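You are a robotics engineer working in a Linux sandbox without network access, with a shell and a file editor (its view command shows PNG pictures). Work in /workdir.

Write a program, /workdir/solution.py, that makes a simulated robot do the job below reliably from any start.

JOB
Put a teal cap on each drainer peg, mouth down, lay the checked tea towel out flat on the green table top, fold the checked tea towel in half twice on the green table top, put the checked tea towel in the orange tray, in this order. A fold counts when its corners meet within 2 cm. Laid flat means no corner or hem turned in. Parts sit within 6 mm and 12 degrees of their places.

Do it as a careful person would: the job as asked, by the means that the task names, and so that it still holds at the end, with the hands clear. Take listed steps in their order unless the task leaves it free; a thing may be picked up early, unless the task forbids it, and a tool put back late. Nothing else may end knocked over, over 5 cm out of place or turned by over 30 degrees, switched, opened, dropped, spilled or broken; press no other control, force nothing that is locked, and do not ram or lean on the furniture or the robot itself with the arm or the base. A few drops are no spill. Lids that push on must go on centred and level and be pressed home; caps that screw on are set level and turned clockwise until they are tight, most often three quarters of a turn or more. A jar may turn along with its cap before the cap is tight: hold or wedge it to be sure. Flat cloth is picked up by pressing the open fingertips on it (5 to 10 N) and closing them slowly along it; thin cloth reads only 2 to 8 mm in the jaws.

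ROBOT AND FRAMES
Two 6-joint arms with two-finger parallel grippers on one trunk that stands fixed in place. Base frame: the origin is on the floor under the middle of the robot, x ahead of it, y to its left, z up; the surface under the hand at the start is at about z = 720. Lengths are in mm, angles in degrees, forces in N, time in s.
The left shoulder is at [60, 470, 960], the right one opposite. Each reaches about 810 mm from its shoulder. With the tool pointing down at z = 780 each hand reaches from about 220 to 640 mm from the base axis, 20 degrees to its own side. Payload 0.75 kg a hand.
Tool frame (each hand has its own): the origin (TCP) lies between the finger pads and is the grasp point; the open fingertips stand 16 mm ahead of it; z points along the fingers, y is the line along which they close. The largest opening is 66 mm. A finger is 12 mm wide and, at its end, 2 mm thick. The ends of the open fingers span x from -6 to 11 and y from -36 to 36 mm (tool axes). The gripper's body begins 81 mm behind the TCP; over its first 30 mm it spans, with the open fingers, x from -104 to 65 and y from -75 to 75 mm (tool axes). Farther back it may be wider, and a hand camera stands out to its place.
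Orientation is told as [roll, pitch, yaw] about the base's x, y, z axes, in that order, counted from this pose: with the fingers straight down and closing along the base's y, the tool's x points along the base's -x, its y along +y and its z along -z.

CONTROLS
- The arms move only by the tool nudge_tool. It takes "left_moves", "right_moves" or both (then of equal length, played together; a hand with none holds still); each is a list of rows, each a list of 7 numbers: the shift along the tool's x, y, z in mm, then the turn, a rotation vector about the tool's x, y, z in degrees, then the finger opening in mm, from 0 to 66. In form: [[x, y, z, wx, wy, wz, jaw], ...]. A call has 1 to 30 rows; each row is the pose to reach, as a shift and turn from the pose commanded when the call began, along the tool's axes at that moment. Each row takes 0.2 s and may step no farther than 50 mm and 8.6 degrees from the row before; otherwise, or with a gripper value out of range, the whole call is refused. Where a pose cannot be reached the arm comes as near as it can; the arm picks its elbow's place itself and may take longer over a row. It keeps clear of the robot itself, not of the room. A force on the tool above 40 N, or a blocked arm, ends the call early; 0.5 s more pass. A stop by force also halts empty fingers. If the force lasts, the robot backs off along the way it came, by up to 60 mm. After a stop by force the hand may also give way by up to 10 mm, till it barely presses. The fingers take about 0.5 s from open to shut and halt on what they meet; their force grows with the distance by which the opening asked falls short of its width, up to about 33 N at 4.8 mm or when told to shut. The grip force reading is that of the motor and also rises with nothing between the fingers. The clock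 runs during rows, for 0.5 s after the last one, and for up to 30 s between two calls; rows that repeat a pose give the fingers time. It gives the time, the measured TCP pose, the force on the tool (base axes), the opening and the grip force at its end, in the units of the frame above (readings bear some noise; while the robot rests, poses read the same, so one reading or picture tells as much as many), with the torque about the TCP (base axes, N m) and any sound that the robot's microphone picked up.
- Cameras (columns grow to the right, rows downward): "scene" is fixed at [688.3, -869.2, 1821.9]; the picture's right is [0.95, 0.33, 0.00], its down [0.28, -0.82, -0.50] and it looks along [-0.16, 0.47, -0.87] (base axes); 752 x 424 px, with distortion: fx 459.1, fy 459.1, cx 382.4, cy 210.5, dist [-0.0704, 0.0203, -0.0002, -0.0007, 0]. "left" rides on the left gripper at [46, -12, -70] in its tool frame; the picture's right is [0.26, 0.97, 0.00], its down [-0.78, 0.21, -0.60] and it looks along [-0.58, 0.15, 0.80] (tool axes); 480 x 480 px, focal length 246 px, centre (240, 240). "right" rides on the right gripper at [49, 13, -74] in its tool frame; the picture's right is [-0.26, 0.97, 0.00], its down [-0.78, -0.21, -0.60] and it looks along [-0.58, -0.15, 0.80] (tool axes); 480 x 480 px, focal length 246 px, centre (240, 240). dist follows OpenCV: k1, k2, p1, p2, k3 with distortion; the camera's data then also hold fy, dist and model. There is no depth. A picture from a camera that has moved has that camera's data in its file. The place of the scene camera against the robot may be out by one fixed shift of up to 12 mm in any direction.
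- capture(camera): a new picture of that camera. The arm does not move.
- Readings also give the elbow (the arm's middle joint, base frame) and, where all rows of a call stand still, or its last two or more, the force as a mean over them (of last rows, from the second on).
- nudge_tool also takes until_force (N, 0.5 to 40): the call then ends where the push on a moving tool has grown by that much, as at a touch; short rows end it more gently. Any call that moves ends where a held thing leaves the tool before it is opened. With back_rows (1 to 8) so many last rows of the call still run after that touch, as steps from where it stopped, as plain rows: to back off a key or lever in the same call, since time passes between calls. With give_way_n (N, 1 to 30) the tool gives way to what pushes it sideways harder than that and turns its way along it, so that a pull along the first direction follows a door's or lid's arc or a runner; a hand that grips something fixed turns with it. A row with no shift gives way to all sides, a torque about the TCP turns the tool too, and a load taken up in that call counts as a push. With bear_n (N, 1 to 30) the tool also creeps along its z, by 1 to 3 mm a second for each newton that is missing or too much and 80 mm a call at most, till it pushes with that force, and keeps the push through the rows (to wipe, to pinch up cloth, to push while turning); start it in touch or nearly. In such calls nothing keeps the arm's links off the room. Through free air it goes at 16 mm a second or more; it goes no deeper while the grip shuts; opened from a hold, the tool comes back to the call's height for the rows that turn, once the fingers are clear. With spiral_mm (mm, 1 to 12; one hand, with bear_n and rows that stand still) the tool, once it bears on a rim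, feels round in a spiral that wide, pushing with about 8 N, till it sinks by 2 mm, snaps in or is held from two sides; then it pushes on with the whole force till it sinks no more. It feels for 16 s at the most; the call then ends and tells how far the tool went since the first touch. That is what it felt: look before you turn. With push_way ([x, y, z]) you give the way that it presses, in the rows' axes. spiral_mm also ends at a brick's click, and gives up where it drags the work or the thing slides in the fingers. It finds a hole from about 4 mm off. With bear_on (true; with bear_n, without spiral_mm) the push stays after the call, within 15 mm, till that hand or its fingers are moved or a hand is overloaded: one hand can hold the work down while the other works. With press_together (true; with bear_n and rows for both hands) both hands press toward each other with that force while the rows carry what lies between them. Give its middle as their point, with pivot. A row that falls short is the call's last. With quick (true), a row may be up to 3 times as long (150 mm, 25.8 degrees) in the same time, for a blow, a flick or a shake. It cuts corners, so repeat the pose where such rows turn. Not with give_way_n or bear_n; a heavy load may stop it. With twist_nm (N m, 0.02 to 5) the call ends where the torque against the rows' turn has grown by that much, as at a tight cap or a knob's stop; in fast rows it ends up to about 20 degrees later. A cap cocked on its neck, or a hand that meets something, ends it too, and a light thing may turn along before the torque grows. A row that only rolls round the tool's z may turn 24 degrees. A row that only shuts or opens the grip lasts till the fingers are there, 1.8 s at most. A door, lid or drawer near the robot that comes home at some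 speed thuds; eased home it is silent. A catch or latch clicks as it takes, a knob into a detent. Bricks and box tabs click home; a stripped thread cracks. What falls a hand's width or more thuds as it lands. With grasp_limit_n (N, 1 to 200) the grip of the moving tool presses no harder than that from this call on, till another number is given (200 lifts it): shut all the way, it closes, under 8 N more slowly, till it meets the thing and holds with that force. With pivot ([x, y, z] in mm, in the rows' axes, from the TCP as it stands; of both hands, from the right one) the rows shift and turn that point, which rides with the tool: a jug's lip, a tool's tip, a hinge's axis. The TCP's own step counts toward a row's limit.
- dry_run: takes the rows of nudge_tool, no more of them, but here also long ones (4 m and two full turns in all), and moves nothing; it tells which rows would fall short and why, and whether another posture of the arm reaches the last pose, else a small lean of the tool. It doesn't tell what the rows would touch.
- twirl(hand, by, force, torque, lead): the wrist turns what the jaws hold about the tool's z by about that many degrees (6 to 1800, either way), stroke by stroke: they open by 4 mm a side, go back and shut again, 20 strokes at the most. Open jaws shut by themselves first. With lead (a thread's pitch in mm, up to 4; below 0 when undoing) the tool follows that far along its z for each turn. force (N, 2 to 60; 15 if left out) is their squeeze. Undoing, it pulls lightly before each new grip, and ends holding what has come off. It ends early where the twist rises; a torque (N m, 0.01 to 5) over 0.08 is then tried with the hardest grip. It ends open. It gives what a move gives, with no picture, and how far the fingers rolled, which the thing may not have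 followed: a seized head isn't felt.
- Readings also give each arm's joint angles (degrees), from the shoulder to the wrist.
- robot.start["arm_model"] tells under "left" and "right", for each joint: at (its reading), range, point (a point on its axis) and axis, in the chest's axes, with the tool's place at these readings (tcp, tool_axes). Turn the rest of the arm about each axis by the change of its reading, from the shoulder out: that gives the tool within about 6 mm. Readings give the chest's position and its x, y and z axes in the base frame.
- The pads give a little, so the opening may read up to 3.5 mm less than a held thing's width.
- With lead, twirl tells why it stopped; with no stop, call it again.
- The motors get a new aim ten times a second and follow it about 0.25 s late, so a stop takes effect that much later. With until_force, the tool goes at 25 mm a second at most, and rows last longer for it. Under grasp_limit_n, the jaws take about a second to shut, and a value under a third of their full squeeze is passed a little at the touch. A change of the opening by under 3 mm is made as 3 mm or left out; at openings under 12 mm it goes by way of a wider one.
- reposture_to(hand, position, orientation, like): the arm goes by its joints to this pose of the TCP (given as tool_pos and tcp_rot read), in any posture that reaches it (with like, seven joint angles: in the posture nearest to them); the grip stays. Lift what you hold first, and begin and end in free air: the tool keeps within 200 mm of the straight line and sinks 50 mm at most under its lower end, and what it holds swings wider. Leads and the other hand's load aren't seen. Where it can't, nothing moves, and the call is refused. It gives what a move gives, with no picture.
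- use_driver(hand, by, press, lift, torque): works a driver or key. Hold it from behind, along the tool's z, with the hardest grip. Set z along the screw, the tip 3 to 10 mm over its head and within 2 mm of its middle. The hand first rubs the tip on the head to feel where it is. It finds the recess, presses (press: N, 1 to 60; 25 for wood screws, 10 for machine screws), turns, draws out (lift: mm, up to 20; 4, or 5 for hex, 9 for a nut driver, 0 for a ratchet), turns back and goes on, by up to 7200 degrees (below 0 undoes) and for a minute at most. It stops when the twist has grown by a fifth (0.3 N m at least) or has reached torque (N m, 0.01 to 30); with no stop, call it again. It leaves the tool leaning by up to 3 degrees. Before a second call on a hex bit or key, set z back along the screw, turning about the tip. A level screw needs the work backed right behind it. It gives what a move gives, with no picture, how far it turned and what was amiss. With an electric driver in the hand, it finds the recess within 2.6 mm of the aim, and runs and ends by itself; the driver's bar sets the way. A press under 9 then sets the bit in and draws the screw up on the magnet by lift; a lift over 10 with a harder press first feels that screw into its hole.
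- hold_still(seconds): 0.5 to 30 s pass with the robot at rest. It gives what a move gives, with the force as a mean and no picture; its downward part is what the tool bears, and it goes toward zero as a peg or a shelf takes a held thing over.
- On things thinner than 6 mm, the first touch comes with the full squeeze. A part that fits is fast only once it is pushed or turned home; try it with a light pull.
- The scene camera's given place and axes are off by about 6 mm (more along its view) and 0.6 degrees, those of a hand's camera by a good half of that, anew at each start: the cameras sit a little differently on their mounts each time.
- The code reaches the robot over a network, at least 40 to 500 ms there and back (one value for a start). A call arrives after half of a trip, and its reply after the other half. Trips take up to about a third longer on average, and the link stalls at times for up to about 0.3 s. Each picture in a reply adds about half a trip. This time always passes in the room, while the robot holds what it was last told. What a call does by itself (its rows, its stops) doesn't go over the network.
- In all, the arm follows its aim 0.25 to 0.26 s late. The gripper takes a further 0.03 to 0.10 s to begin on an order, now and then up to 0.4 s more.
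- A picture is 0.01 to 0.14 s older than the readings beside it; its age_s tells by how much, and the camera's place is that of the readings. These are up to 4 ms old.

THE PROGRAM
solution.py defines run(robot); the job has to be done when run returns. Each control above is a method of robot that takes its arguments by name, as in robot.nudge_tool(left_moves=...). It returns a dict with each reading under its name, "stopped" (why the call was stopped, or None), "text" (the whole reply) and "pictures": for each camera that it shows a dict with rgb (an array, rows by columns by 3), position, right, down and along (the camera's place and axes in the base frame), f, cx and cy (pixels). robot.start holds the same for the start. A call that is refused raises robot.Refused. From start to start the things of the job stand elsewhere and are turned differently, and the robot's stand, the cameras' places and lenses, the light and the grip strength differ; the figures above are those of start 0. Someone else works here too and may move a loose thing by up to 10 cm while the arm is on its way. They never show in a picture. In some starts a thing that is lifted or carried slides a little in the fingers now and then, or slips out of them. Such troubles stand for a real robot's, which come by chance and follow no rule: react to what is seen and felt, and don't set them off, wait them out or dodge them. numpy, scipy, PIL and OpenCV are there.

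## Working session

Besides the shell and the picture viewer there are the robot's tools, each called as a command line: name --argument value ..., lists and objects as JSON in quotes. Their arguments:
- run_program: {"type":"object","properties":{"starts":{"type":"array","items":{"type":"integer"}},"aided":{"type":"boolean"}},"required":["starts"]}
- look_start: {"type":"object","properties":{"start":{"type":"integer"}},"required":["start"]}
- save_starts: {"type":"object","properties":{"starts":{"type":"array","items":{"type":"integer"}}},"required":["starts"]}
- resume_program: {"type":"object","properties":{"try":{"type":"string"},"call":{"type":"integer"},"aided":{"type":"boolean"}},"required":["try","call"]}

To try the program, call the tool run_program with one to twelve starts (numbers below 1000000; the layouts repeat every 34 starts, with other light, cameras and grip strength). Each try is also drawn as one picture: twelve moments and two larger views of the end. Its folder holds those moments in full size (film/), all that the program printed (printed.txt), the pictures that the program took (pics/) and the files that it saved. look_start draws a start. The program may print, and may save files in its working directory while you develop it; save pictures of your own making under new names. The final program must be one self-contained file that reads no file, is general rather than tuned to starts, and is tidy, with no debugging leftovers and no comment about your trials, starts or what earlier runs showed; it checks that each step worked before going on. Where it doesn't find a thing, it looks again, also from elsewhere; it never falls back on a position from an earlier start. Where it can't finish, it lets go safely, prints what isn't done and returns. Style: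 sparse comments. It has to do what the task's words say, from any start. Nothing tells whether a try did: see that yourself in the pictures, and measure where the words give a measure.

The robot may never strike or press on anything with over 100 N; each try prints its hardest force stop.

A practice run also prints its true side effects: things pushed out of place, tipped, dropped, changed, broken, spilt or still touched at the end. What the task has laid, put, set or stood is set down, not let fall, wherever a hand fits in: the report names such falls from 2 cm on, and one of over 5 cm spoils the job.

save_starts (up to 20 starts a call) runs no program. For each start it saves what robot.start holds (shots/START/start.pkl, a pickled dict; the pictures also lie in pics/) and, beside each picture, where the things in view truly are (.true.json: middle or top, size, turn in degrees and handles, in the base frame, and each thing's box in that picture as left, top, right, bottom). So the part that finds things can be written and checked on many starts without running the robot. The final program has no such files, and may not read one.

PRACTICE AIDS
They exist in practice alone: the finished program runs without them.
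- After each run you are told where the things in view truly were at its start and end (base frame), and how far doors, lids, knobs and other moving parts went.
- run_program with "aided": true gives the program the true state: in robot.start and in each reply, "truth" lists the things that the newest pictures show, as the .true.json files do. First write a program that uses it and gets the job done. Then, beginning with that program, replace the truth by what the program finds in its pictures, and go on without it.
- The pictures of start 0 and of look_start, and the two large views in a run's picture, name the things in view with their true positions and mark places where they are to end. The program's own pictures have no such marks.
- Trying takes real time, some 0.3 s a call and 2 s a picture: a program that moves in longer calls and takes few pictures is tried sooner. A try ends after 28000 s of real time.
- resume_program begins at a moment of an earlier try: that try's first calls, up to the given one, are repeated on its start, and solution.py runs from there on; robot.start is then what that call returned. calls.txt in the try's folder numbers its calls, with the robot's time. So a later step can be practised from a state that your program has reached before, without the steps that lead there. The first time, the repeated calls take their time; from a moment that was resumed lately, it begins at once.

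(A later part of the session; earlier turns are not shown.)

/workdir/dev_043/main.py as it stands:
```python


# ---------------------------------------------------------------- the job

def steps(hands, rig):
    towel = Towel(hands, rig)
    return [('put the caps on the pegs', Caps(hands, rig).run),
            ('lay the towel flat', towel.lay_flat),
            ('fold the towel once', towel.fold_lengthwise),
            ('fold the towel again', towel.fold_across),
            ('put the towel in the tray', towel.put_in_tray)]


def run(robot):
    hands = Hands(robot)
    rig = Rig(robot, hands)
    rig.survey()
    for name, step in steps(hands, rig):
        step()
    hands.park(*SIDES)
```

```bash
cd /workdir; cat dev/fold.py
```

```text
    def close_up(self, sides, z):
        return Cloth(self.look(*sides), self.rig, z, 0)

    def lay_out_strip(self):
        """Turns the strip so that both hands can point at its near end from the sides; gives its corners."""
        goal = np.array([527., 22., -18.])
        for _ in range(6):
            cloth = self.inspect()
            place = cloth.fit(STRIP)
            place[2] = wrap(place[2] + 60, 180) - 60
            if (np.abs(place - goal) < [20, 25, 7]).all():
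                return self.outline(STRIP, cloth)[1]
            if abs(place[2]) > 45:
                self.swivel(cloth, np.r_[place[:2], place[2] % 180], goal + [-5, 0, 180], (130, -40), .3)
            else:
                self.swivel(cloth, place, goal, (130, 40))
        raise Trouble('the folded towel does not slide into place')

    def lead(self, legs):
        """Runs both hands through legs of poses, taking out after each leg what the left one has strayed."""
        stray = np.zeros(3)
        for left, right in legs:
            if not self.hands.drag({'left': [shifted(T, -stray) for T in left], 'right': right}, dict.fromkeys(SIDES, 0)):
                raise Trouble('a finger has caught on the table')
            stray += .6 * (self.hands['left'].tip()[:3, 3] - left[-1][:3, 3])
            peek('lead', self.left, left[-1])

    def trace_hem(self, bend, corner, spot, u):
        """The right hand raises the crease; the left lower finger enters under the end and runs along it to the spot."""
        left, right, n = self.left, self.right, across(u)
        crease = right.arm.tip()[:2, 3]

        def tent(t):
            return right.at(crease + t * (12 * n + 8 * u), 17 + 36 * t, right.way(crease, n, 12 + 6 * t), 36 - 21 * t)

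        def on_end(c, a):
            return bend + c * unit(corner - bend) + a * u

        def stance(p, askew):
            way = heading(bearing(-n) + askew * wrap(bearing(left.way(p, u)) - bearing(-n)))
            return way, 37, 20 * askew, 66

        c, d = 48, 22
        outside = on_end(c + 12, -22)
        self.hands.follow({'right': [tent(0), tent(1)]}, 10)
        self.hands.move('left', left.at(outside + 30 * n, 90, left.way(outside, u, 25), 50, 0, 66), jaw=66)
        left.feel_table(outside, *stance(outside, 1))
        self.hands.move('left', left.at(outside, 8, *stance(outside, 1)), 4)
        peek('raised', left)
        stops = np.array([[*outside, 8, 1, 1], [*on_end(c + 6, -8), 2.5, 1, 1], [*on_end(c, 13), 2.5, 1, 1],
                          [*on_end(c + 30, d), 3, 1, 1], [*on_end(norm(corner - bend) - 45, d + 3), 4, .6, 1],
                          [*spot - 8 * n, 4, 0, .4], [*spot, 3, 0, 0]])
        legs = [np.linspace(a, b, 6 + 3 * (b[4] < 1))[1:] for a, b in zip(stops, stops[1:])]
        self.lead([([left.at(s[:2], s[2], *stance(s[:2], s[4])) for s in leg], [tent(s[3]) for s in leg]) for leg in legs])
        return left.clamp(spot, 3, 9, -n, 37)

    def carry(self, holds, u, stops, step):
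        """Moves both hands, pointing at each other, through stops: (along, height, slope, flip)."""
        self.hands.follow({hand.side: [hand.at(p + a * u, h, hand.way(p + a * u, hand.sign * across(u), 18), slope,
                                               min(flip, 174 - 4 * hand.sign)) for a, h, slope, flip in stops]
                           for hand, p in zip((self.left, self.right), holds)}, step)

    def release(self, holds, u):
        """Each hand in turn lowers its hold, opens a little and draws its fingers out, the left one under the corner."""
        for hand, spot, height, askew in ((self.right, holds[1], 21, 0), (self.left, holds[0], 13, .9)):
            way, flipped = hand.sign * across(u), hand.arm.tip()[:2, 0] @ u > 0
            stance = hand.way(spot, way, 18), 41 - 3 * hand.sign, (174 - 4 * hand.sign) * flipped
            self.hands.move(hand.side, hand.at(spot, height, *stance), 8, settle=1.2 if hand is self.left else 0)
            peek('down', hand)
            self.hands.set_jaws({hand.side: 14}, 3)
            peek('open', hand)
            self.hands.follow({hand.side: [hand.at(spot - out * way + askew * flipped * on * u, height + up, *stance)
                                           for out, on, up in ((28, 28, 2), (52, 36, 55))]}, 10)
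        peek('laid', self.left)

    def withdraw(self, centre, stances):
        self.hands.follow({hand.side: [hand.at(centre - [40, 170 * hand.sign], 180, heading(90 * hand.sign), slope, flip)
                                       for slope, flip in stances] for hand in (self.left, self.right)})

    def take_end(self):
        """Takes the strip's near end at both sides; gives the holds, the end's two corners, the strip's way and the flap."""
        misses = 0
        for _ in range(5):
            corners = self.lay_out_strip()
            u = unit(corners[1] - corners[0] + corners[2] - corners[3])
            n = across(u)
            self.hands.follow({hand.side: [hand.at(p + 55 * (u - hand.sign * n), 130, heading(90 * hand.sign), 65)]
                               for hand, p in ((self.left, corners[3]), (self.right, corners[0]))},
                              jaws=dict.fromkeys(SIDES, 66))
            hems, tube = self.close_up(['left'], 724), self.close_up(['right'], 727)
            corner, bend = hems.corner_near(corners[3], n - u, 25), tube.corner_near(corners[0], -n - u, 25)
            peek('found', self, corner, bend, u)
            if corner is None or bend is None:
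                continue
            crease = tube.edge(bend + (30 + 5 * misses) * u + 40 * n, -n)
            way = self.right.way(crease, n, 12)
            if self.right.scoop(crease, way, 12 + 2 * misses, 13, 35, 44, 0 if misses else 2) <= 1:
                self.right.let_go(crease, way)
                misses += 1
                continue
            peek('crease', self.right)
            width = self.trace_hem(bend, corner, hems.edge(corner + 35 * u - 40 * n, n) - 23 * n, u)
            peek('clamped', self.left)
            holds = np.array([self.hands[s].tip()[:2, 3] for s in SIDES]) + [0 * n, 6 * n]
            self.carry(holds, u, [(0, 48, 38, 0)], 12)
            flap = self.flap() if width > 1 else 0
            if flap > 18:
                return holds, corner, bend, u, flap
            self.release(holds, u)
        raise Trouble('the end of the folded towel cannot be taken')

    def flap(self):
        """How far the corner stands out beside the left fingers; 0 if a layer has stayed on the table."""
        view, tip = self.look('left')[0], self.left.arm.tip()
        eye = apply(np.linalg.inv(tip), view.T[:3, 3])
        rays = view.rays(pixels(morph(view.pale & ~view.hidden, cv2.MORPH_OPEN, 1))) @ tip[:3, :3]
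        points = (eye + rays * (-22 - eye[2]) / rays[:, 2:])[:, :2]
        points = points[(np.abs(points - [28, 4]) < 22).all(1)]
        peek('lifted', self.left, view, points[points[:, 1] > points[:, 1].max() - .5, 0].mean() if len(points) and points[:, 1].max() < 19 else None)
        if not len(points) or points[:, 1].max() > 19:
            return 0
        return points[points[:, 1] > points[:, 1].max() - .5, 0].mean()

    def fold_across(self):
        """Carries the near end up, which draws the far end in, then over and down onto the far end."""
        holds, corner, bend, u, flap = self.take_end()
        n = across(u)
        back = (270 - holds[:, 0].min()) / u[0]
        self.carry(holds, u, [(max(back, 0) + 8, 130, 22, 45), (back, 285, 15, 85)], 20)
        self.check_hold(SIDES)
        far = corner + (back + 272) * u + 19 * n
        for stops in ([(20, 185, 15, 100), (80, 145, 22, 112), (140, 100, 26, 120)], [(165, 88, 26, 122)]):
            self.carry(holds + back * u, u, stops, 20)
            seen = self.close_up(SIDES, 724)
            found = seen.corner_near(far, u + n, 50)
            end = None if found is None else seen.corner_near(found - 152 * n - 3 * u, u - n, 20)
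            if end is not None:
                break
        peek('high', self, far, found, end)
        far = far if found is None else found
        along, apart = (holds[1] - corner) @ u, (holds[0] - holds[1]) @ n
        peek('mirror', self, along, (holds[0] - corner) @ u, apart)
        u = -heading(bearing(bend - corner) + bearing(-152 * n - 4 * u if end is None else end - far) - bearing(u))
        inside = 29.5 + np.array([0, apart - 2])
        self.land(far - np.outer([14.7 + max(flap, 25) / 2, along - 1], u) - np.outer(inside, across(u)), u, far)

    def land(self, holds, u, far):
        """Lowers the carried end onto the far one, aiming anew at that one's corner from close by."""
        for stop in ((-16, 70, 37, 178), (-5, 34, 42, 178)):
            self.carry(holds, u, [stop], 12)
            found = self.close_up(['left'], 722.5).corner_near(far, u + across(u), 35)
            peek('low', self, far, found, u)
            if found is not None:
                holds, far = holds + found - far, found
        self.carry(holds, u, [(-2, 21, 42, 178)], 8)
        self.release(holds, u)
        self.withdraw(holds.mean(0), ((40, 150), (60, 100), (70, 50), (70, 0)))
        self.middle = holds.mean(0) - 60 * u

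    def fold_again(self):
        if self.folds() == 1:
            self.fold_across()
        if self.folds() != 2:
            raise Trouble('the second fold has not come out')

    def take_packet(self):
        """Turns the folded towel's crease toward the tray and takes it there with the right hand."""
        goal, climb = np.array([518., 90., 75.]), 2.5
        for _ in range(6):
            cloth = self.inspect()
            place = cloth.fit(PACKET)
            place[2] = wrap(place[2] - 45, 180) + 45
            if (np.abs(place - goal) > [30, 25, 13]).any():
                self.swivel(cloth, place, goal, (75, 40))
                continue
            v = heading(place[2])
            spot = place[:2] - PACKET[0] / 2 * v
            self.hands.park('left')
            self.hands.move('right', self.right.at(spot - 50 * v + 20 * across(v), 110, v, 60), jaw=66)
            crease = self.close_up(['right'], 732).edge(spot + 40 * v, -v)
            peek('packet', self, crease - spot, v)
            if norm(crease - spot) > 20:
                continue
            if self.right.scoop(crease, v, 20, 19, 28, 66, climb) > 2:
                return v
            self.right.let_go(crease, v)
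            climb = 0
        raise Trouble('the folded towel cannot be taken')

    def draw_into_tray(self):
        """Draws the folded towel by its crease over the rim and along the tray."""
        v, right = self.take_packet(), self.right
        peek('taken', right)
        scene = self.look('scene')
        if not self.rig.tray_in_place(scene) and not self.rig.locate_tray(scene):
            raise Trouble('the tray is not in sight')
        start, centre, y = right.arm.tip()[:2, 3], self.rig.tray[:2], heading(self.rig.tray[2] % 180)
        aside = (centre - start - 200 * v) @ across(y) * across(y)
        self.hands.move('right', right.at(start - 12 * v, 48, v, 40), 15)
        self.check_hold(['right'])
        self.hands.follow({'right': [right.at(centre + a * y + k * aside, 100, y, slope)
                                     for a, k, slope in ((170, 1 / 4, 50), (60, 1 / 8, 52))]}, 15)
        peek('rim', right)
        self.hands.follow({'right': [right.at(centre + a * y, h, y, slope)
                                     for a, h, slope in ((-30, 80, 52), (-80, 40, 55), (-112, 20, 58))]}, 12)
        peek('in', right)
        jaws = [8, 16, 24, 30]
        opening = [right.at(centre - 112 * y, 20, y, 58, 0, w) for w in jaws]
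        self.hands.drag({'right': opening}, {'right': 0}, {'right': jaws})
        self.hands.follow({'right': [right.at(centre - a * y, h, y, slope, 0, 30)
                                     for a, h, slope in ((131, 32, 62), (145, 65, 62), (150, 130, 70))]}, 10)

    def in_tray(self):
        """Looks down on the tray; gives the share of the folded towel that lies in it, and whether none hangs out."""
        views = []
        for offset, z in (([-120, 0], 930), ([-140, 90], 1000), ([-140, -90], 1000)):
            self.hands.move('right', self.right.arm.eased(pose([*self.rig.tray[:2] + offset, z], 0, -5)), 40, 66)
            views += self.look('right', 'scene')
            if self.rig.tray_in_place(views) or self.rig.locate_tray(views):
                cloth = Cloth(views, self.rig, 735.)
                inside = depth_inside(cloth.points, rectangle(self.rig.tray, TRAY_SIZE)) > -15
                return inside.sum() * cloth.plan.step ** 2 / PACKET.prod(), inside.all()
        raise Trouble('the tray is not in sight')

    def put_away(self):
        share, whole = self.in_tray()
        if share < .02:
            self.draw_into_tray()
            share, whole = self.in_tray()
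            peek('end', self.right, share, whole)
        if share < .6 or not whole:
            raise Trouble('the towel does not lie in the tray')
```

```bash
cd /workdir; sed -n 1,323p dev/cloth.py
```

```text
# ---------------------------------------------------------------- towel

TOWEL = np.array([463., 316.])
STRIP, PACKET = TOWEL * [1, .5], TOWEL / 2
CLOTH_Z = 722.
NEAREST = 278.


class Cloth:
    """The towel's footprint on the table."""

    def __init__(self, views, rig, z=CLOTH_Z, checked=.03):
        self.plan = plan = Plan(rig.outline(), 10, 1.5)
        verdicts = plan.vote(views, lambda v: np.where(v.pale, 1., -1. * (v.green | v.wood | v.orange)), z)
        checks = plan.vote(views, lambda v: v.blue * 2. - 1, z) > 0
        self.known = (verdicts != 0) & (depth_inside(plan.points, rig.outline()) > 0)
        self.known &= depth_inside(plan.points, rectangle(rig.board, BOARD_SIZE)) < -4
        pale = morph(self.known & (verdicts > 0), cv2.MORPH_OPEN, 1)
        patches = [blob for blob in blobs(pale, 200) if checks[blob].mean() >= checked]
        self.mask = np.zeros_like(pale)
        if patches:
            gaps = distance_transform_edt(~patches[0]) * plan.step
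            self.mask = binary_fill_holes(np.any([blob for blob in patches if gaps[blob].min() < 90], 0))
        self.bare = self.known & (verdicts < 0) & ~self.mask
        self.points = plan.points[self.mask]
        self.area = len(self.points) * plan.step ** 2

    def fit(self, size):
        return self.plan.fit(self.mask * 1. - self.bare, size)

    def fills(self, size):
        depth = depth_inside(self.plan.points, rectangle(self.fit(size), size))
        astray = (self.mask & (depth < -22)) | (self.bare & (depth > 22))
        return astray.sum() * self.plan.step ** 2 < 100 and self.area > .6 * size.prod()

    def change(self, earlier):
        lost = self.bare & morph(earlier.mask, cv2.MORPH_ERODE, 5)
        return lost.sum() * self.plan.step ** 2

    def corners(self, angle):
        """The outermost points along the diagonals, in the order of rectangle(); NaN where one is not in plain view."""
        found = []
        for diagonal in rectangle(np.array([0, 0, angle]), (2, 2)):
            reach = self.points @ unit(diagonal)
            corner = self.points[reach > reach.max() - 1.5].mean(0)
            around = norm(self.plan.points - corner) < 9
            found.append(corner if self.known[around].mean() > .85 else [np.nan] * 2)
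        return np.array(found)

    def corner_near(self, guess, diagonal, within):
        """The outermost point along the diagonal, if it is in plain view and that near the guess."""
        points = self.points[norm(self.points - guess) < 70]
        if len(points):
            reach = points @ unit(diagonal)
            corner = points[reach > reach.max() - 1.5].mean(0)
            if norm(corner - guess) < within and self.known[norm(self.plan.points - corner) < 5].mean() > .9:
                return corner
        return None

    def edge(self, start, way):
        line = start + np.arange(0, 80, .5)[:, None] * way
        return line[np.argmax(self.plan.at(self.mask * 1., line) < .5)]


class Spatula:
    """A hand held aslant, one finger above the other, so that the lower one can get under cloth."""

    def __init__(self, hands, side):
        self.hands, self.side, self.arm = hands, side, hands[side]
        self.sign = 1 if side == 'right' else -1
        self.floor = TABLE_Z

    def way(self, spot, wish, margin=10):
        """The direction nearest to the wish in which the wrist lets the fingers point."""
        outward = bearing(spot - self.arm.shoulder[:2])
        return heading(self.sign * max(self.sign * bearing(wish), self.sign * outward + margin))

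    def at(self, spot, height, way, slope, flip=0., opening=0.):
        """The pose with the lower fingertip at that height; flip rolls the camera from the near side over the top."""
        for slope in np.arange(slope, 90, .5):
            T = pose(UP, bearing(way) - 90 * self.sign, 0, self.sign * (90 - slope))
            T = T @ nudged([0, 0, 0, 0, 0, self.sign * flip])
            T[:3, 3] = at_height(spot, self.floor + height) + (opening / 2 * np.sign(T[2, 1]) + 3 * T[2, 1]) * T[:3, 1]
            if apply(T, BODY)[:, 2].min() > self.floor + 8:
                break
        return self.arm.eased(T, UP)

    def feel_table(self, spot, *stance):
        self.hands.follow({self.side: [self.at(spot, h, *stance) for h in (30, 9)]}, 15, settle=2)
        self.hands.press({self.side: self.at(spot, -2, *stance)}, 2)
        self.floor += self.arm.tip()[2, 3] - self.at(spot, 0, *stance)[2, 3]

    def clamp(self, spot, low, high, way, slope):
        """Brings the upper finger down on the lower one, which rises from low to high meanwhile; gives the opening."""
        jaws = np.linspace(self.arm.jaw, 0, 7)[1:]
        path = [self.at(spot, h, way, slope, 0, w) for h, w in zip(np.linspace(low, high, 7)[1:], jaws)]
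        self.hands.drag({self.side: path}, {self.side: 0}, {self.side: jaws})
        self.hands.set_jaws({self.side: 0}, free=False, grasp_limit_n=200)
        self.arm.jaw = 0
        return self.arm.width

    def scoop(self, spot, way, depth, height, slope, opening, climb):
        """Skims the table to get under a crease, raises it till the layers hang along the fingers, and shuts."""
        self.hands.move(self.side, self.at(spot - 40 * way, 60, way, 45, 0, opening), jaw=opening)
        self.feel_table(spot - 11 * way, way, slope, 0, opening)
        skim = [(d, climb * (max(d, 0) / depth) ** 2 - .5) for d in np.linspace(-8, depth, 8)]
        rise = np.linspace(skim[-1], (depth + 3, height), 5)[1:]
        for part in (skim, rise):
            path = [self.at(spot + d * way, h, way, slope, 0, opening) for d, h in part]
            self.hands.drag({self.side: path}, {self.side: 0})
            peek('scoop', self, path[-1])
        return self.clamp(spot + rise[-1, 0] * way, height, height + 2, way, slope)

    def let_go(self, spot, way):
        self.hands.set_jaws({self.side: 30}, 2)
        self.hands.follow({self.side: [self.at(spot - back * way, height, way, slope, 0, 30)
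                                       for back, height, slope in ((15, 14, 38), (45, 80, 55))]}, 12)


class Towel:
    def __init__(self, hands, rig):
        self.hands, self.rig = hands, rig
        self.middle, self.alarms = None, 0
        self.left, self.right = (Spatula(hands, side) for side in SIDES)

    def free_y(self):
        """The middle of the room that the spread towel needs beside the draining board."""
        return rectangle(self.rig.board, BOARD_SIZE)[:, 1].max() + 325

    def look(self, *names):
        return [self.rig.look(name, learn=True) for name in names]

    def inspect(self, enough=lambda cloth: True):
        """Looks at the towel with both hands, from more places until the footprint is good enough."""
        views = []
        if self.middle is None:
            cloth = Cloth(self.look('scene'), self.rig)
            self.middle = cloth.points.mean(0) if cloth.area else self.rig.table[:2] + [-100, 350]
        for back, apart, z, yaw in ((60, 140, 900, 0), (0, 210, 930, 40), (110, 170, 1000, -30)):
            x, y = np.clip(self.middle[0] - back, 320, 480), np.clip(self.middle[1], -40, 400)
            spots = {'left': [x, y + apart, z], 'right': [x, min(y - apart, -60), z]}
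            self.hands.follow({s: [self.hands[s].eased(pose(spots[s], yaw * k, -10))] for s, k in zip(SIDES, (-1, 1))},
                              40, {s: 66 for s in SIDES})
            views += self.look(*SIDES, 'scene')
            cloth = Cloth(views, self.rig)
            if cloth.area > 5000:
                self.middle = cloth.points.mean(0)
                if enough(cloth):
                    return cloth
        if cloth.area < 5000:
            raise Trouble('the towel is not in sight')
        return cloth

    def folds(self):
        """How often the towel is folded, going by its footprint; None if that has no such shape."""
        def count(cloth):
            return next((i for i, size in enumerate((TOWEL, STRIP, PACKET)) if cloth.fills(size)), None)

        return count(self.inspect(lambda cloth: count(cloth) is not None))

    def approach(self, cloth, goals, opening):
        """Brings the hands just over their goals; backs off if the towel no longer lies as it did."""
        self.hands.follow({s: [shifted(T, 80 * UP), shifted(T, 28 * UP)] for s, T in goals.items()},
                          jaws={s: opening for s in goals})
        if Cloth(self.look(*SIDES, 'scene'), self.rig).change(cloth) > 1200 * (1 + self.alarms):
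            self.alarms += 1
            self.hands.rise(goals, 70)
            return False
        self.alarms = 0
        self.hands.follow({s: [shifted(T, 10 * UP)] for s, T in goals.items()}, 8, settle=1.5 if opening else 4)
        return True

    def glide(self, cloth, paths):
        """Slides the towel under the closed fingertips."""
        starts = {s: path[0] for s, path in paths.items()}
        if self.approach(cloth, starts, 0):
            self.hands.press(starts, 4)
            self.hands.drag(paths, dict.fromkeys(paths, 4))
            self.hands.rise(paths, 70)

    def swivel(self, cloth, place, goal, spot, early=0.):
        """Turns and shifts the towel to the goal with two fingertips that draw it taut between them."""
        t = np.linspace(0, 1, 30)[:, None]
        angles = place[2] + t[:, 0] * (goal[2] - place[2])
        u, centres = heading(angles).T, place[:2] + t * (1 + early * (1 - t)) * (goal[:2] - place[:2])
        paths = {}
        for side, k in zip(SIDES, (1, -1)):
            spots = itertools.product(np.arange(spot[0], 20, -5), spot[1] * np.array([1, 1.12, 1.25, .8]))
            tracks = [centres + k * (1 + .02 * t) * (a * u + b * across(u))
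                      for a, b in sorted(spots, key=lambda other: norm(np.subtract(other, spot)))]
            tracks = [p for p in tracks if p[:, 0].min() > NEAREST and norm(p - self.hands[side].shoulder[:2]).max() < 692]
            if not tracks:
                raise Trouble('the towel is out of reach')
            paths[side] = [self.hands[side].eased(pose(at_height(p, CLOTH_Z), angle - angles.mean()))
                           for p, angle in zip(tracks[0], angles)]
        self.glide(cloth, paths)
        self.middle = goal[:2]

    def smooth(self, cloth, corners, i, slack):
        """Draws the side from corner i to the next one out to its length."""
        way = unit(corners[(i + 1) % 4] - corners[i])
        ends = [(corners[i], -way), (corners[(i + 1) % 4], way)]
        if i % 2:
            jobs = dict(zip(SIDES, sorted(ends, key=lambda end: -end[0][1])))
        else:
            jobs = {'left' if i else 'right': max(ends, key=lambda end: end[0][0])}
        paths = {}
        for side, (corner, outward) in jobs.items():
            spots = corner + 25 * across(way) + np.linspace(-30, slack / len(jobs) - 24, 8)[:, None] * outward
            paths[side] = [self.hands[side].eased(pose(at_height(p, CLOTH_Z))) for p in spots]
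        self.glide(cloth, paths)

    def lay_flat(self):
        goal = np.array([450., self.free_y(), 90])
        for _ in range(8):
            cloth = self.inspect()
            place = cloth.fit(TOWEL)
            place[2] = wrap(place[2] - 50, 180) + 50
            if place[2] < 15 and (place[:2] - 135 * heading(place[2]) - 100 * heading(place[2] + 90))[0] < NEAREST:
                self.swivel(cloth, place, goal + [15, 25, place[2] - 50], (170, 115), .5)
                continue
            if abs(place[2] - 90) > 15 or norm(place[:2] - goal[:2]) > 40 or rectangle(place, TOWEL)[2, 0] < NEAREST:
                self.swivel(cloth, place, goal, (170, 100 if place[2] < 90 else -100), .8)
                continue
            cloth, corners = self.outline(TOWEL, cloth)
            slack = np.tile(TOWEL[::-1], 2) - norm(np.roll(corners, -1, 0) - corners)
            if slack.max() < 20:
                return
            self.smooth(cloth, corners, slack.argmax(), slack.max())
        raise Trouble('the towel does not come to lie flat')

    def grip(self, side, spot, yaw, lean=0., z=CLOTH_Z):
        T = pose(at_height(spot, z), yaw, lean)
        return self.hands[side].eased(T, T[:3, 1])

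    def pinch(self, grips, force):
        for _ in range(3):
            self.hands.press(grips, force)
            rows = int(max(self.hands[s].width for s in grips) / 5) + 1
            if not self.hands.set_jaws({s: 0 for s in grips}, rows, free=False, grasp_limit_n=200)['stopped']:
                break
            for side in grips:
                self.hands[side].jaw = min(self.hands[side].width, 66)
        for side in grips:
            self.hands[side].jaw = 0
        return self.holding(grips)

    def holding(self, sides):
        return all(self.hands[s].width > 1 for s in sides)

    def check_hold(self, sides):
        if not self.holding(sides):
            raise Trouble('the towel has slipped out of the fingers')

    def unpinch(self, grips, opening):
        """Spreads the gathered cloth again and lifts the hands off it."""
        self.hands.press(grips, 4)
        self.hands.set_jaws({s: opening for s in grips}, 8, free=False)
        self.hands.rise(grips, 70)

    def lift(self, grips, height):
        self.hands.follow({s: [self.hands[s].eased(shifted(T, h * UP)) for h in np.linspace(40, height, 4)]
                           for s, T in grips.items()}, 15)

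    def drape(self, holds, end, way, slope, opening, floor=TABLE_Z):
        """Lowers the hanging cloth while moving along the way, so that it trails and lies down with its fold at the end."""
        def at(side, back, height, tilt):
            offset, yaw, lean = holds[side]
            R = turn(at_height(across(way), 0) * tilt) @ pose([0, 0, 0], yaw, lean)[:3, :3]
            return self.hands[side].eased(frame(at_height(end + offset - back * way, floor + height), R))

        tilt = slope[-1][2]
        self.hands.follow({s: [at(s, *slope[0])] for s in holds}, 20)
        self.hands.follow({s: [at(s, *spot) for spot in slope[1:]] for s in holds}, 15)
        jaws = [*np.linspace(0, opening, 9)[1:], opening]
        paths = {s: [at(s, -w / 2, 14 + w / 2 * np.sin(np.radians(tilt)), tilt) for w in jaws] for s in holds}
        self.hands.send({s: self.hands[s].aims(self.hands[s].joint_path(p)) for s, p in paths.items()},
                        {s: jaws for s in holds})
        self.hands.follow({s: [at(s, -opening / 2 - 10, 80, tilt / 2)] for s in holds}, 15)
        self.middle = end - way * slope[0][0] * .4

    def outline(self, size, cloth=None):
        """The footprint and its corners: near right, far right, far left, near left."""
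        def plain(cloth):
            return np.isfinite(cloth.corners(wrap(cloth.fit(size)[2], 90))).all()

        if cloth is None or not plain(cloth):
            cloth = self.inspect(plain)
        place = cloth.fit(size)
        angle = wrap(place[2], 90)
        fitted = rectangle([*place[:2], angle], size if abs(place[2]) < 45 else size[::-1])
        corners = cloth.corners(angle)
        return cloth, np.where(np.isfinite(corners), corners, fitted)

    def fold_lengthwise(self):
        """Pinches both ends of the long middle line, lifts, and lays the two hanging halves down together."""
        for _ in range(4):
            cloth, corners = self.outline(TOWEL)
            v = unit((corners[2:] - corners[:2]).mean(0))
            centre = corners.mean(0)
            half = (corners[2:] - corners[:2]).mean(0) @ v / 2 - 22
            grips = {s: self.grip(s, centre + k * half * v, bearing(v) - 90 - 90 * k) for s, k in zip(SIDES, (1, -1))}
            if not self.approach(cloth, grips, 44):
                continue
            if not self.pinch(grips, 7):
                self.unpinch(grips, 44)
                continue
            self.lift(grips, 190)
            self.check_hold(grips)
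            holds = {s: (np.array([0, k * (half + 3)]), -90 * k, 0) for s, k in zip(SIDES, (1, -1))}
            self.drape(holds, np.array([328., self.free_y()]), heading(180),
                       [(275, 185, 0), (260, 162, 0), (150, 115, 5), (85, 80, 15), (20, 35, 25), (0, 14, 25)], 44)
            return
        raise Trouble('the towel cannot be pinched')

    def fold_once(self):
        if self.folds() != 1:
            self.lay_flat()
            self.fold_lengthwise()
            if self.folds() != 1:
                raise Trouble('the first fold has not come out')
```

```bash
cd /workdir; cat dev/x15.py; cat dev/main.py; cat dev/x11.py; cat dev/traces.py | head -30; ls; ls tries 2>/dev/null | tail -15
```

```text
class Dumped(BaseException): pass
old_scoop = Spatula.scoop
def scoop(self, spot, way, *a):
    w = old_scoop(self, spot, way, *a); shot(self.side); T = self.arm.tip()
    log('  scooped', w, 'spot', fmt(spot), 'way', ri(bearing(way)), 'tip', fmt(T[:3, 3]), 'corners', ri(tc()[S['i'][:2]]), 'q', ri(self.arm.q))
    S['k'] = S.get('k', 0) + 1
    if w > 1 or S["k"] == 4: raise Dumped
    return w
Spatula.scoop = scoop
old_feel = Spatula.feel_table
def feel(self, spot, *stance):
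    old_feel(self, spot, *stance); shot(self.side); log('  felt', round(self.floor - 720, 1), ri(self.arm.force))
Spatula.feel_table = feel
@guarded
def run(robot):
    R = load_rec('/workdir/runs/070_start308/rec.pkl')[:20]
    s = Spy.__new__(Spy); s.r = robot; s.start = R[0][2]; s.Refused = robot.Refused; s.n = 0; s.t = 0; s.old = R; s.truth = s.start['truth']
    s.board = next(np.array(t['centre'][:2]) for t in s.truth if t['name'] == 'draining board'); s.rec = open('rec.pkl', 'wb'); SPY.append(s)
    pickle.dump(('start', {}, s.start), s.rec)
    hands = Hands(s); rig = Rig(s, hands); rig.survey(); S['rig'] = rig
    for a in hands.arms.values(): a.read(robot.start); a.aim = a.q.copy(); a.goal = a.tip()
    towel = Towel(hands, rig); towel.middle = np.array([527, 22.])
    try: towel.take_end()
    except Dumped: pass
    print(open('log.txt').read()[-2500:])


# ---------------------------------------------------------------- the job

def steps(hands, rig):
    caps, towel = Caps(hands, rig), Towel(hands, rig)
    return [('find the table, the drainer and the tray', rig.survey),
            ('put a cap on each peg', caps.run),
            ('lay the towel flat', towel.lay_flat),
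            ('fold the towel in half', towel.fold_once),
            ('fold it in half again', towel.fold_again),
            ('put it in the tray', towel.put_away),
            ('see that the caps are still on', caps.run),
            ('bring the hands clear', lambda: hands.park(*SIDES))]


def attempt(action):
    """Gives what kept the action from its end, or None."""
    try:
        action()
    except Exception as trouble:
        peek('trouble', trouble)
        return trouble
    return None


def run(robot):
    hands = Hands(robot)
    todo = steps(hands, Rig(robot, hands))
    for i, (_, step) in enumerate(todo):
        for _ in range(3):
            trouble = attempt(step)
            if trouble is None:
                break
            for action in (hands.set_down, hands.back_out, hands.unwind):
                attempt(action)
        else:
            print('Not done: %s (%s).' % ('; '.join(name for name, _ in todo[i:]), trouble))
            return
    print('The job is done.')

VARIANTS = eval(open('/workdir/dev/variants.txt').read())
V = dict(k=-1); V.update(VARIANTS.get(START, {}))
SHOTS = []; S = {}
def shot(cam, at=None, r=80, v=None):
    v = v or S['rig'].look(cam); im = v.rgb
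    if at is not None:
        u, w = np.clip(v.project(np.array(at, float)).astype(int), 0, im.shape[1::-1]); im = cv2.copyMakeBorder(im, 200, 200, 200, 200, 0)[w + 200 - r:w + 200 + r, u + 200 - r:u + 200 + r]
    SHOTS.append(cv2.resize(np.clip(im * (85 / v.felt_bright), 0, 255).astype(np.uint8), (240, 240), interpolation=cv2.INTER_CUBIC if at is not None else cv2.INTER_AREA))
    save('strip', np.hstack(SHOTS))
def tc():
    t = SPY[0].towel()
    return np.array(t['own_corners']) + [*S['rig'].board[:2] - SPY[0].board, -720] if t else np.zeros((4, 3))
def rel(P, o, u): return None if P is None else ri((np.array(P)[..., :2] - o[:2]) @ np.array([u, across(u)]).T)
def near(): C = tc()[S['i'][:2]]; return [a + [round(z)] for a, z in zip(rel(C, S['o'], S['u']), C[:, 2])]
def stack(u): C = tc()[S['i']]; return [a + [round(z)] for a, z in zip(rel(C, C[3], u), C[:, 2])][:3]
def peek(tag, who, *a):
    if tag == 'force':
        who.force = np.array(a[0].get(who.side + '_mean force', a[0][who.side + '_ft_force']))
    elif tag == 'trouble':
        log('TROUBLE', SPY[0].n, ' | '.join(l.strip() for l in traceback.format_exc().split('\n') if l.strip().startswith('File') or not l.startswith(' '))[-330:].replace('File "solution.py", ', ''))
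    elif tag == 'found':
        S['rig'] = who.rig; C = tc(); S['u'] = a[2]; S['i'] = np.argsort(C[:, :2] @ a[2]); S['o'] = C[S['i'][0]]; S['stage'] = 1
        log('FOUND', VARIANTS.get(START), 'theta', ri(bearing(a[2])), 'corner', rel(a[0], S['o'], a[2]), 'bend', rel(a[1], S['o'], a[2]), near())
    elif tag == 'scoop':
        T = who.arm.tip(); shot(who.side, apply(T, [0, who.arm.width / 2 * -np.sign(T[2, 1]), 0]), 90)
        log('  scoop floor', round(who.floor - 720, 1), 'miss', fmt(T[:3, 3] - a[0][:3, 3]), 'F', ri(who.arm.force), near() if S['stage'] == 1 else stack(S['u']))
    elif tag == 'lead':
        S.setdefault('L', []).append(ri(who.arm.tip()[:3, 3] - a[0][:3, 3]))
        if len(S['L']) in (2, 3, 4, 6): shot('left', who.arm.tip()[:3, 3], 170)
        if len(S['L']) == 6: log('  lead', S.pop('L')[:3], near())
    elif tag in ('crease', 'raised', 'clamped'):
        shot(who.side, who.arm.tip()[:3, 3], 170); log(' ', tag, near(), who.arm.width)
    elif tag == 'lifted':
        shot('left', v=a[0]); T = who.arm.tip(); log(' ', tag, near(), 'flap', a[1] and round(a[1], 1), ri((tc()[S['i'][0]] + [0, 0, 720] - T[:3, 3]) @ T[:3, :3]), SPY[0].n)
    elif tag == 'mirror':
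        log('  mirror', fmt(a), V)
    elif tag == 'high':
        true = tc()[S['i'][3]]; log('  high guess', rel(a[0], true, S['u']), 'found', rel(a[1], true, S['u']), 'end', rel(a[2], true, S['u']))
    elif tag == 'low':
        true = tc()[S['i'][3]]; S['u'] = a[2]; log('  low was', rel(a[0], true, S['u']), 'found', rel(a[1], true, S['u']), 'u', ri(bearing(a[2])))
    elif tag in ('down', 'open', 'laid'):
        if who.side == 'right': return
        shot('left'); T = who.arm.tip(); log(' ', tag, stack(S['u']), *(['tip', rel(T[:2, 3], tc()[S['i'][3]], S['u']), 'swing', ri(bearing(T[:2, 0]) - bearing(S['u']))] if tag == 'down' else []))
    elif tag == 'packet':
        S['stage'] = 2; S['u'] = a[1]; log('PACKET', ri(a[0]), ri(bearing(a[1])), stack(a[1]))
    else:
        shot('right'); S['u'] = heading(90) if tag != 'taken' else S['u']; log(' ', tag, stack(S['u']), who.arm.width, ri(tc()[:, :2].mean(0) - S['rig'].tray[:2]), *a)
trace(Rig, 'locate_tray', lambda s, a, r: fmt(s.tray - s.table))
trace(Caps, 'take_stock', lambda s, a, r: (r[0], len(r[1]), truth_line('caps')) if len(r[0]) in (0, ) or len(r[0]) != len(r[1]) else None)
trace(Caps, 'pick', lambda s, a, r: None if r else (r, s.arm.width, truth_line('caps')))
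def show_held(s, a, r):
    c = min((t for t in SPY[0].truth or [] if 'bottle' in t['name']), key=lambda t: norm(t['centre'] - s.arm.tip()[:3, 3]), default=None)
    s.heldlog = getattr(s, 'heldlog', []) + [(round(r[0, 3], 1), c and c['tilt'])]
    return None
trace(Caps, 'held', show_held)
def show_put(s, a, r):
    h, s.heldlog = getattr(s, 'heldlog', []), []
    return None if len(h) == 1 and abs(h[0][0]) < 3 and (h[0][1] or 0) < 3 and s.arm.width > 40 else str(h).replace('np.float64', '')
trace(Caps, 'put', show_put)
trace(Towel, 'inspect', snap_cloth)
trace(Cloth, 'change', lambda s, a, r: r if r > 100 else None)
trace(Towel, 'pinch', lambda s, a, r: [(s.hands[k].width, s.hands.pressed[k]) for k, T in a[0].items()])
old_follow = Hands.follow
def new_follow(self, paths, step=30., jaws=None, settle=0.):
    n0 = SPY[0].n; old_follow(self, paths, step, jaws, settle)
    if step <= 8 and list(paths) == ['right'] and norm(self['right'].tip()[:2, 3] - self['right'].goal[:2, 3]) > 3:
        a = self['right']; log('      f', SPY[0].n, 'calls', SPY[0].n - n0, 'z', ri(a.goal[2, 3]), 'miss', fmt(a.tip()[:3, 3] - a.goal[:3, 3]), 'Fz', a.force[2])
Hands.follow = new_follow

FIRST = 0
trace(Towel, 'smooth', lambda s, a, r: (int(a[2]), ri(a[3])))
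old_press = Hands.press
def new_press(self, goals, force):
    r = old_press(self, goals, force); self.pressed = {s: ri(self[s].tip()[:3, 3] - T[:3, 3]) + [round(self[s].force[2])] for s, T in goals.items()}; return r
Hands.press = new_press
LAST = 9

__pycache__
b.sh
build.sh
dev
dev_043
dev_068
final.sh
last.sh
pics
runs
shots
show.sh
show2.sh
solution.py
start0
v
```

```bash
cd /workdir; cat dev/dbg.py | head -90; ls shots | tr '\n' ' '; grep -n "class Rig" -A75 dev/core.py
```

```text
# ---- development only
import os, pickle, time, sys, traceback
np.set_printoptions(precision=1, suppress=True, linewidth=200)
import re
START = int(re.search(r'start(\d+)', os.getcwd()).group(1)) if 'start' in os.getcwd() else -1
FIRST = 0
def log(*a):
    with open('log.txt', 'a') as f: print(*a, file=f)
def load_rec(p):
    f = open(p, 'rb'); R = []
    while True:
        try: R.append(pickle.load(f))
        except EOFError: return R
class Spy:
    def __init__(s, robot):
        s.r = robot; s.start = robot.start; s.Refused = robot.Refused; s.n = 0; s.t = 0; s.old = []; s.jump = None; s.stage = FIRST
        if type(robot).__name__ == 'Fake':
            s.old = robot.old; s.start = s.old[0][2]
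        elif 'arm_model' not in robot.start or robot.start.get('time_s', 0) > 0:
            base, s.stage = [l.split() for l in open('/workdir/dev/resume.txt') if l.split()[0].endswith('start%d' % START)][-1]
            s.old = load_rec('/workdir/runs/%s/rec.pkl' % base)[:20]; s.start = s.old[0][2]; s.jump = robot.start
        s.truth = s.start.get('truth')
        s.board = next((np.array(t['centre'][:2]) for t in s.truth or [] if t['name'] == 'draining board'), None)
        s.rec = open('rec.pkl', 'wb'); pickle.dump(('start', {}, s.start), s.rec)
    def __getattr__(s, name):
        def call(**kw):
            s.n += 1
            if s.n < len(s.old):
                assert s.old[s.n][0] == name and s.old[s.n][1].get('camera') == kw.get('camera'), ('replay differs', s.n, name, s.old[s.n][0])
                q = s.old[s.n][2]
                if s.n == len(s.old) - 1: log('---- live from call', s.n + 1)
            else:
                q = getattr(s.r, name)(**kw)
            if name == 'capture' and q.get('truth'): s.truth = q['truth']
            s.t = q.get('time_s', s.t)
            if q.get('stopped') or 'short' in q['text'] or 'sound' in q['text']:
                log('   !!', s.n, name, [l[:150] for l in q['text'].split('\n') if not l.startswith(('left_', 'right_', 'chest', 'time_s')) and 'joints allow' not in l])
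            pickle.dump((name, kw, q), s.rec); s.rec.flush()
            return q
        return call
    def towel(s):
        return next((t for t in s.truth or [] if 'towel' in t['name']), None)
def save(name, im):
    cv2.imwrite(name + '.jpg', np.ascontiguousarray(im[..., ::-1]), [cv2.IMWRITE_JPEG_QUALITY, 92])
def fmt(a): return np.round(np.array(a, float), 1).tolist()
class Lab:
    def __init__(s, robot):
        s.robot = Spy(robot); s.hands = Hands(s.robot); s.rig = Rig(s.robot, s.hands)
        T = {t['name']: t for t in s.robot.truth}
        s.rig.survey()
        s.off = np.r_[s.rig.board[:2] - T['draining board']['centre'][:2], 0] + [1, 0, 0]
        s.k = 0
    def corners(s):
        return np.array(s.robot.towel()['own_corners']) + s.off
    def snap(s, cam, tag=''):
        v = s.rig.look(cam); s.k += 1
        im = np.clip(v.rgb * (100 / v.felt_bright), 0, 255).astype(np.uint8)
        save('p%02d_%s' % (s.k, tag), im); return v
    def state(s, side, tag=''):
        a = s.hands[side]; log('   ', tag, side, 'tip', fmt(a.tip()[:3, 3]), 'miss', fmt(a.tip()[:3, 3] - a.goal[:3, 3]), 'F', fmt(a.force), 'w', a.width)
def ortho(views, lo, hi, res=1., z=722.):
    xs, ys = np.arange(hi[0], lo[0], -res), np.arange(hi[1], lo[1], -res)
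    P = at_height(np.stack(np.meshgrid(xs, ys, indexing='ij'), -1), z)
    out = np.zeros(P.shape, np.float32); best = np.zeros(P.shape[:2])
    for v in views:
        uv = v.project(P).astype(np.float32)
        d = P - v.T[:3, 3]
        q = v.sees(P) * v.f[0] / norm(d) * np.abs(unit(d)[..., 2]) ** 2
        im = cv2.remap(v.rgb, uv[..., 0], uv[..., 1], cv2.INTER_LINEAR) * (90 / v.felt_bright)
        out[q > best] = im[q > best]; best = np.maximum(q, best)
    return np.clip(out, 0, 255).astype(np.uint8)
def mark(im, lo, hi, res, pts, col=(255, 0, 0)):
    for p in pts:
        cv2.circle(im, (int((hi[1] - p[1]) / res), int((hi[0] - p[0]) / res)), 3, col, 1)
    return im
def guarded(f):
    def run(robot):
        try: f(robot)
        except Exception: log(' | '.join(l.strip() for l in traceback.format_exc().split('\n') if l.strip() and '^^' not in l and '~~' not in l)[-330:])
    return run
0 1 10 11 12 13 14 15 16 17 18 19 2 20 21 22 23 24 25 26 27 28 29 3 30 31 32 321 33 4 5 6 7 8 9 539:class Rig:
540-    """Finds the table, the draining board and the true poses of arms and cameras from the edges they show."""
541-    ARM_SPREAD = [.7, .7, .7, 3, 2, 3, 4, 4, 4, .4, .4, .4, .3, .3, .3]
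542-    MOUNT_SPREAD = [5, 5, 5, .35, .35, .35]
543-    SCENE_SPREAD = [10, 10, 14, .6, .6, .6, 1.]
544-
545-    def __init__(self, robot, hands):
546-        self.robot, self.hands = robot, hands
547-        self.table, self.board, self.tray = np.zeros((3, 3))
548-        self.scene_error = np.zeros(7)
549-        self.views, self.finger_edges = [], {}
550-        self.prior = None
551-
552-    def look(self, name, learn=False):
553-        picture = self.robot.capture(camera=name)['pictures'][name]
554-        arm = self.hands.arms.get(name)
555-        view = View(name, picture, arm)
556-        if arm:
557-            view.mount = np.linalg.inv(arm.chain(view.q)[0]) @ view.given
558-            if arm.mount is None:
559-                arm.mount = view.mount
560-        self.place(view)
561-        for other in self.hands.arms.values():
562-            if other is not arm and self.finger_edges:
563-                view.mask_arm(other)
564-        if learn and arm:
565-            self.refine(view)
566-        return view
567-
568-    def place(self, view):
569-        view.T, view.f = self.camera(view, self.packed())
570-        if view.arm:
571-            view.mask_fingers()
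572-
573-    def packed(self):
574-        arms = [np.r_[self.hands[s].error, self.hands[s].mount_error] for s in SIDES]
575-        return np.r_[arms[0], arms[1], self.scene_error, self.table, self.board]
576-
577-    def unpack(self, x):
578-        for side, part in zip(SIDES, (x[:21], x[21:42])):
579-            self.hands[side].error, self.hands[side].mount_error = part[:15], part[15:]
580-        self.scene_error, self.table, self.board = x[42:49], x[49:52], x[52:55]
581-
582-    def camera(self, view, x):
583-        if not view.arm:
584-            return view.given @ nudged(x[42:48]), view.given_f * (1 + x[48] / 100)
585-        part = x[21 * SIDES.index(view.name):]
586-        return view.arm.true_tool(view.q, part[:15]) @ view.mount @ nudged(part[15:21]), view.given_f
587-
588-    @staticmethod
589-    def lines(x):
590-        """Ends of the table's and the board's edges; seen from above, the green lies on their left."""
591-        table = at_height(rectangle(x[49:52], TABLE_SIZE), TABLE_Z)
592-        board = at_height(rectangle(x[52:55], BOARD_SIZE)[::-1], BOARD_Z)
593-        return np.r_[table, board], np.r_[np.roll(table, -1, 0), np.roll(board, -1, 0)]
594-
595-    def outline(self):
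596-        return rectangle(self.table, TABLE_SIZE)
597-
598-    def guess_table(self, view):
599-        felt = blobs(morph(view.green, cv2.MORPH_OPEN, 2), 400)
600-        if not felt:
601-            return False
602-        low, high = np.percentile(view.ground(pixels(np.any(felt, 0))), [.1, 99.9], axis=0)
603-        self.table = np.array([high[0] - TABLE_SIZE[0] / 2, (low[1] + high[1]) / 2, 0.])
604-        return abs(high[1] - low[1] - TABLE_SIZE[1]) < 90
605-
606-    def guess_board(self, view):
607-        wood = pixels((view.wood | view.teal) & ~view.hidden)
608-        wood = wood[depth_inside(view.ground(wood), self.outline()) > 20].astype(int)
609-        mask = np.zeros(view.wood.shape, bool)
610-        mask[wood[:, 1], wood[:, 0]] = True
611-        for blob in blobs(morph(mask, cv2.MORPH_OPEN, 3), 800):
612-            centre, size, angle = cv2.minAreaRect(view.ground(pixels(blob), BOARD_Z).astype(np.float32))
613-            if np.abs(np.sort(size) - BOARD_SIZE).max() < 45:
614-                self.board = np.r_[centre, wrap(angle + (0 if size[0] < size[1] else 90), 180)]
```

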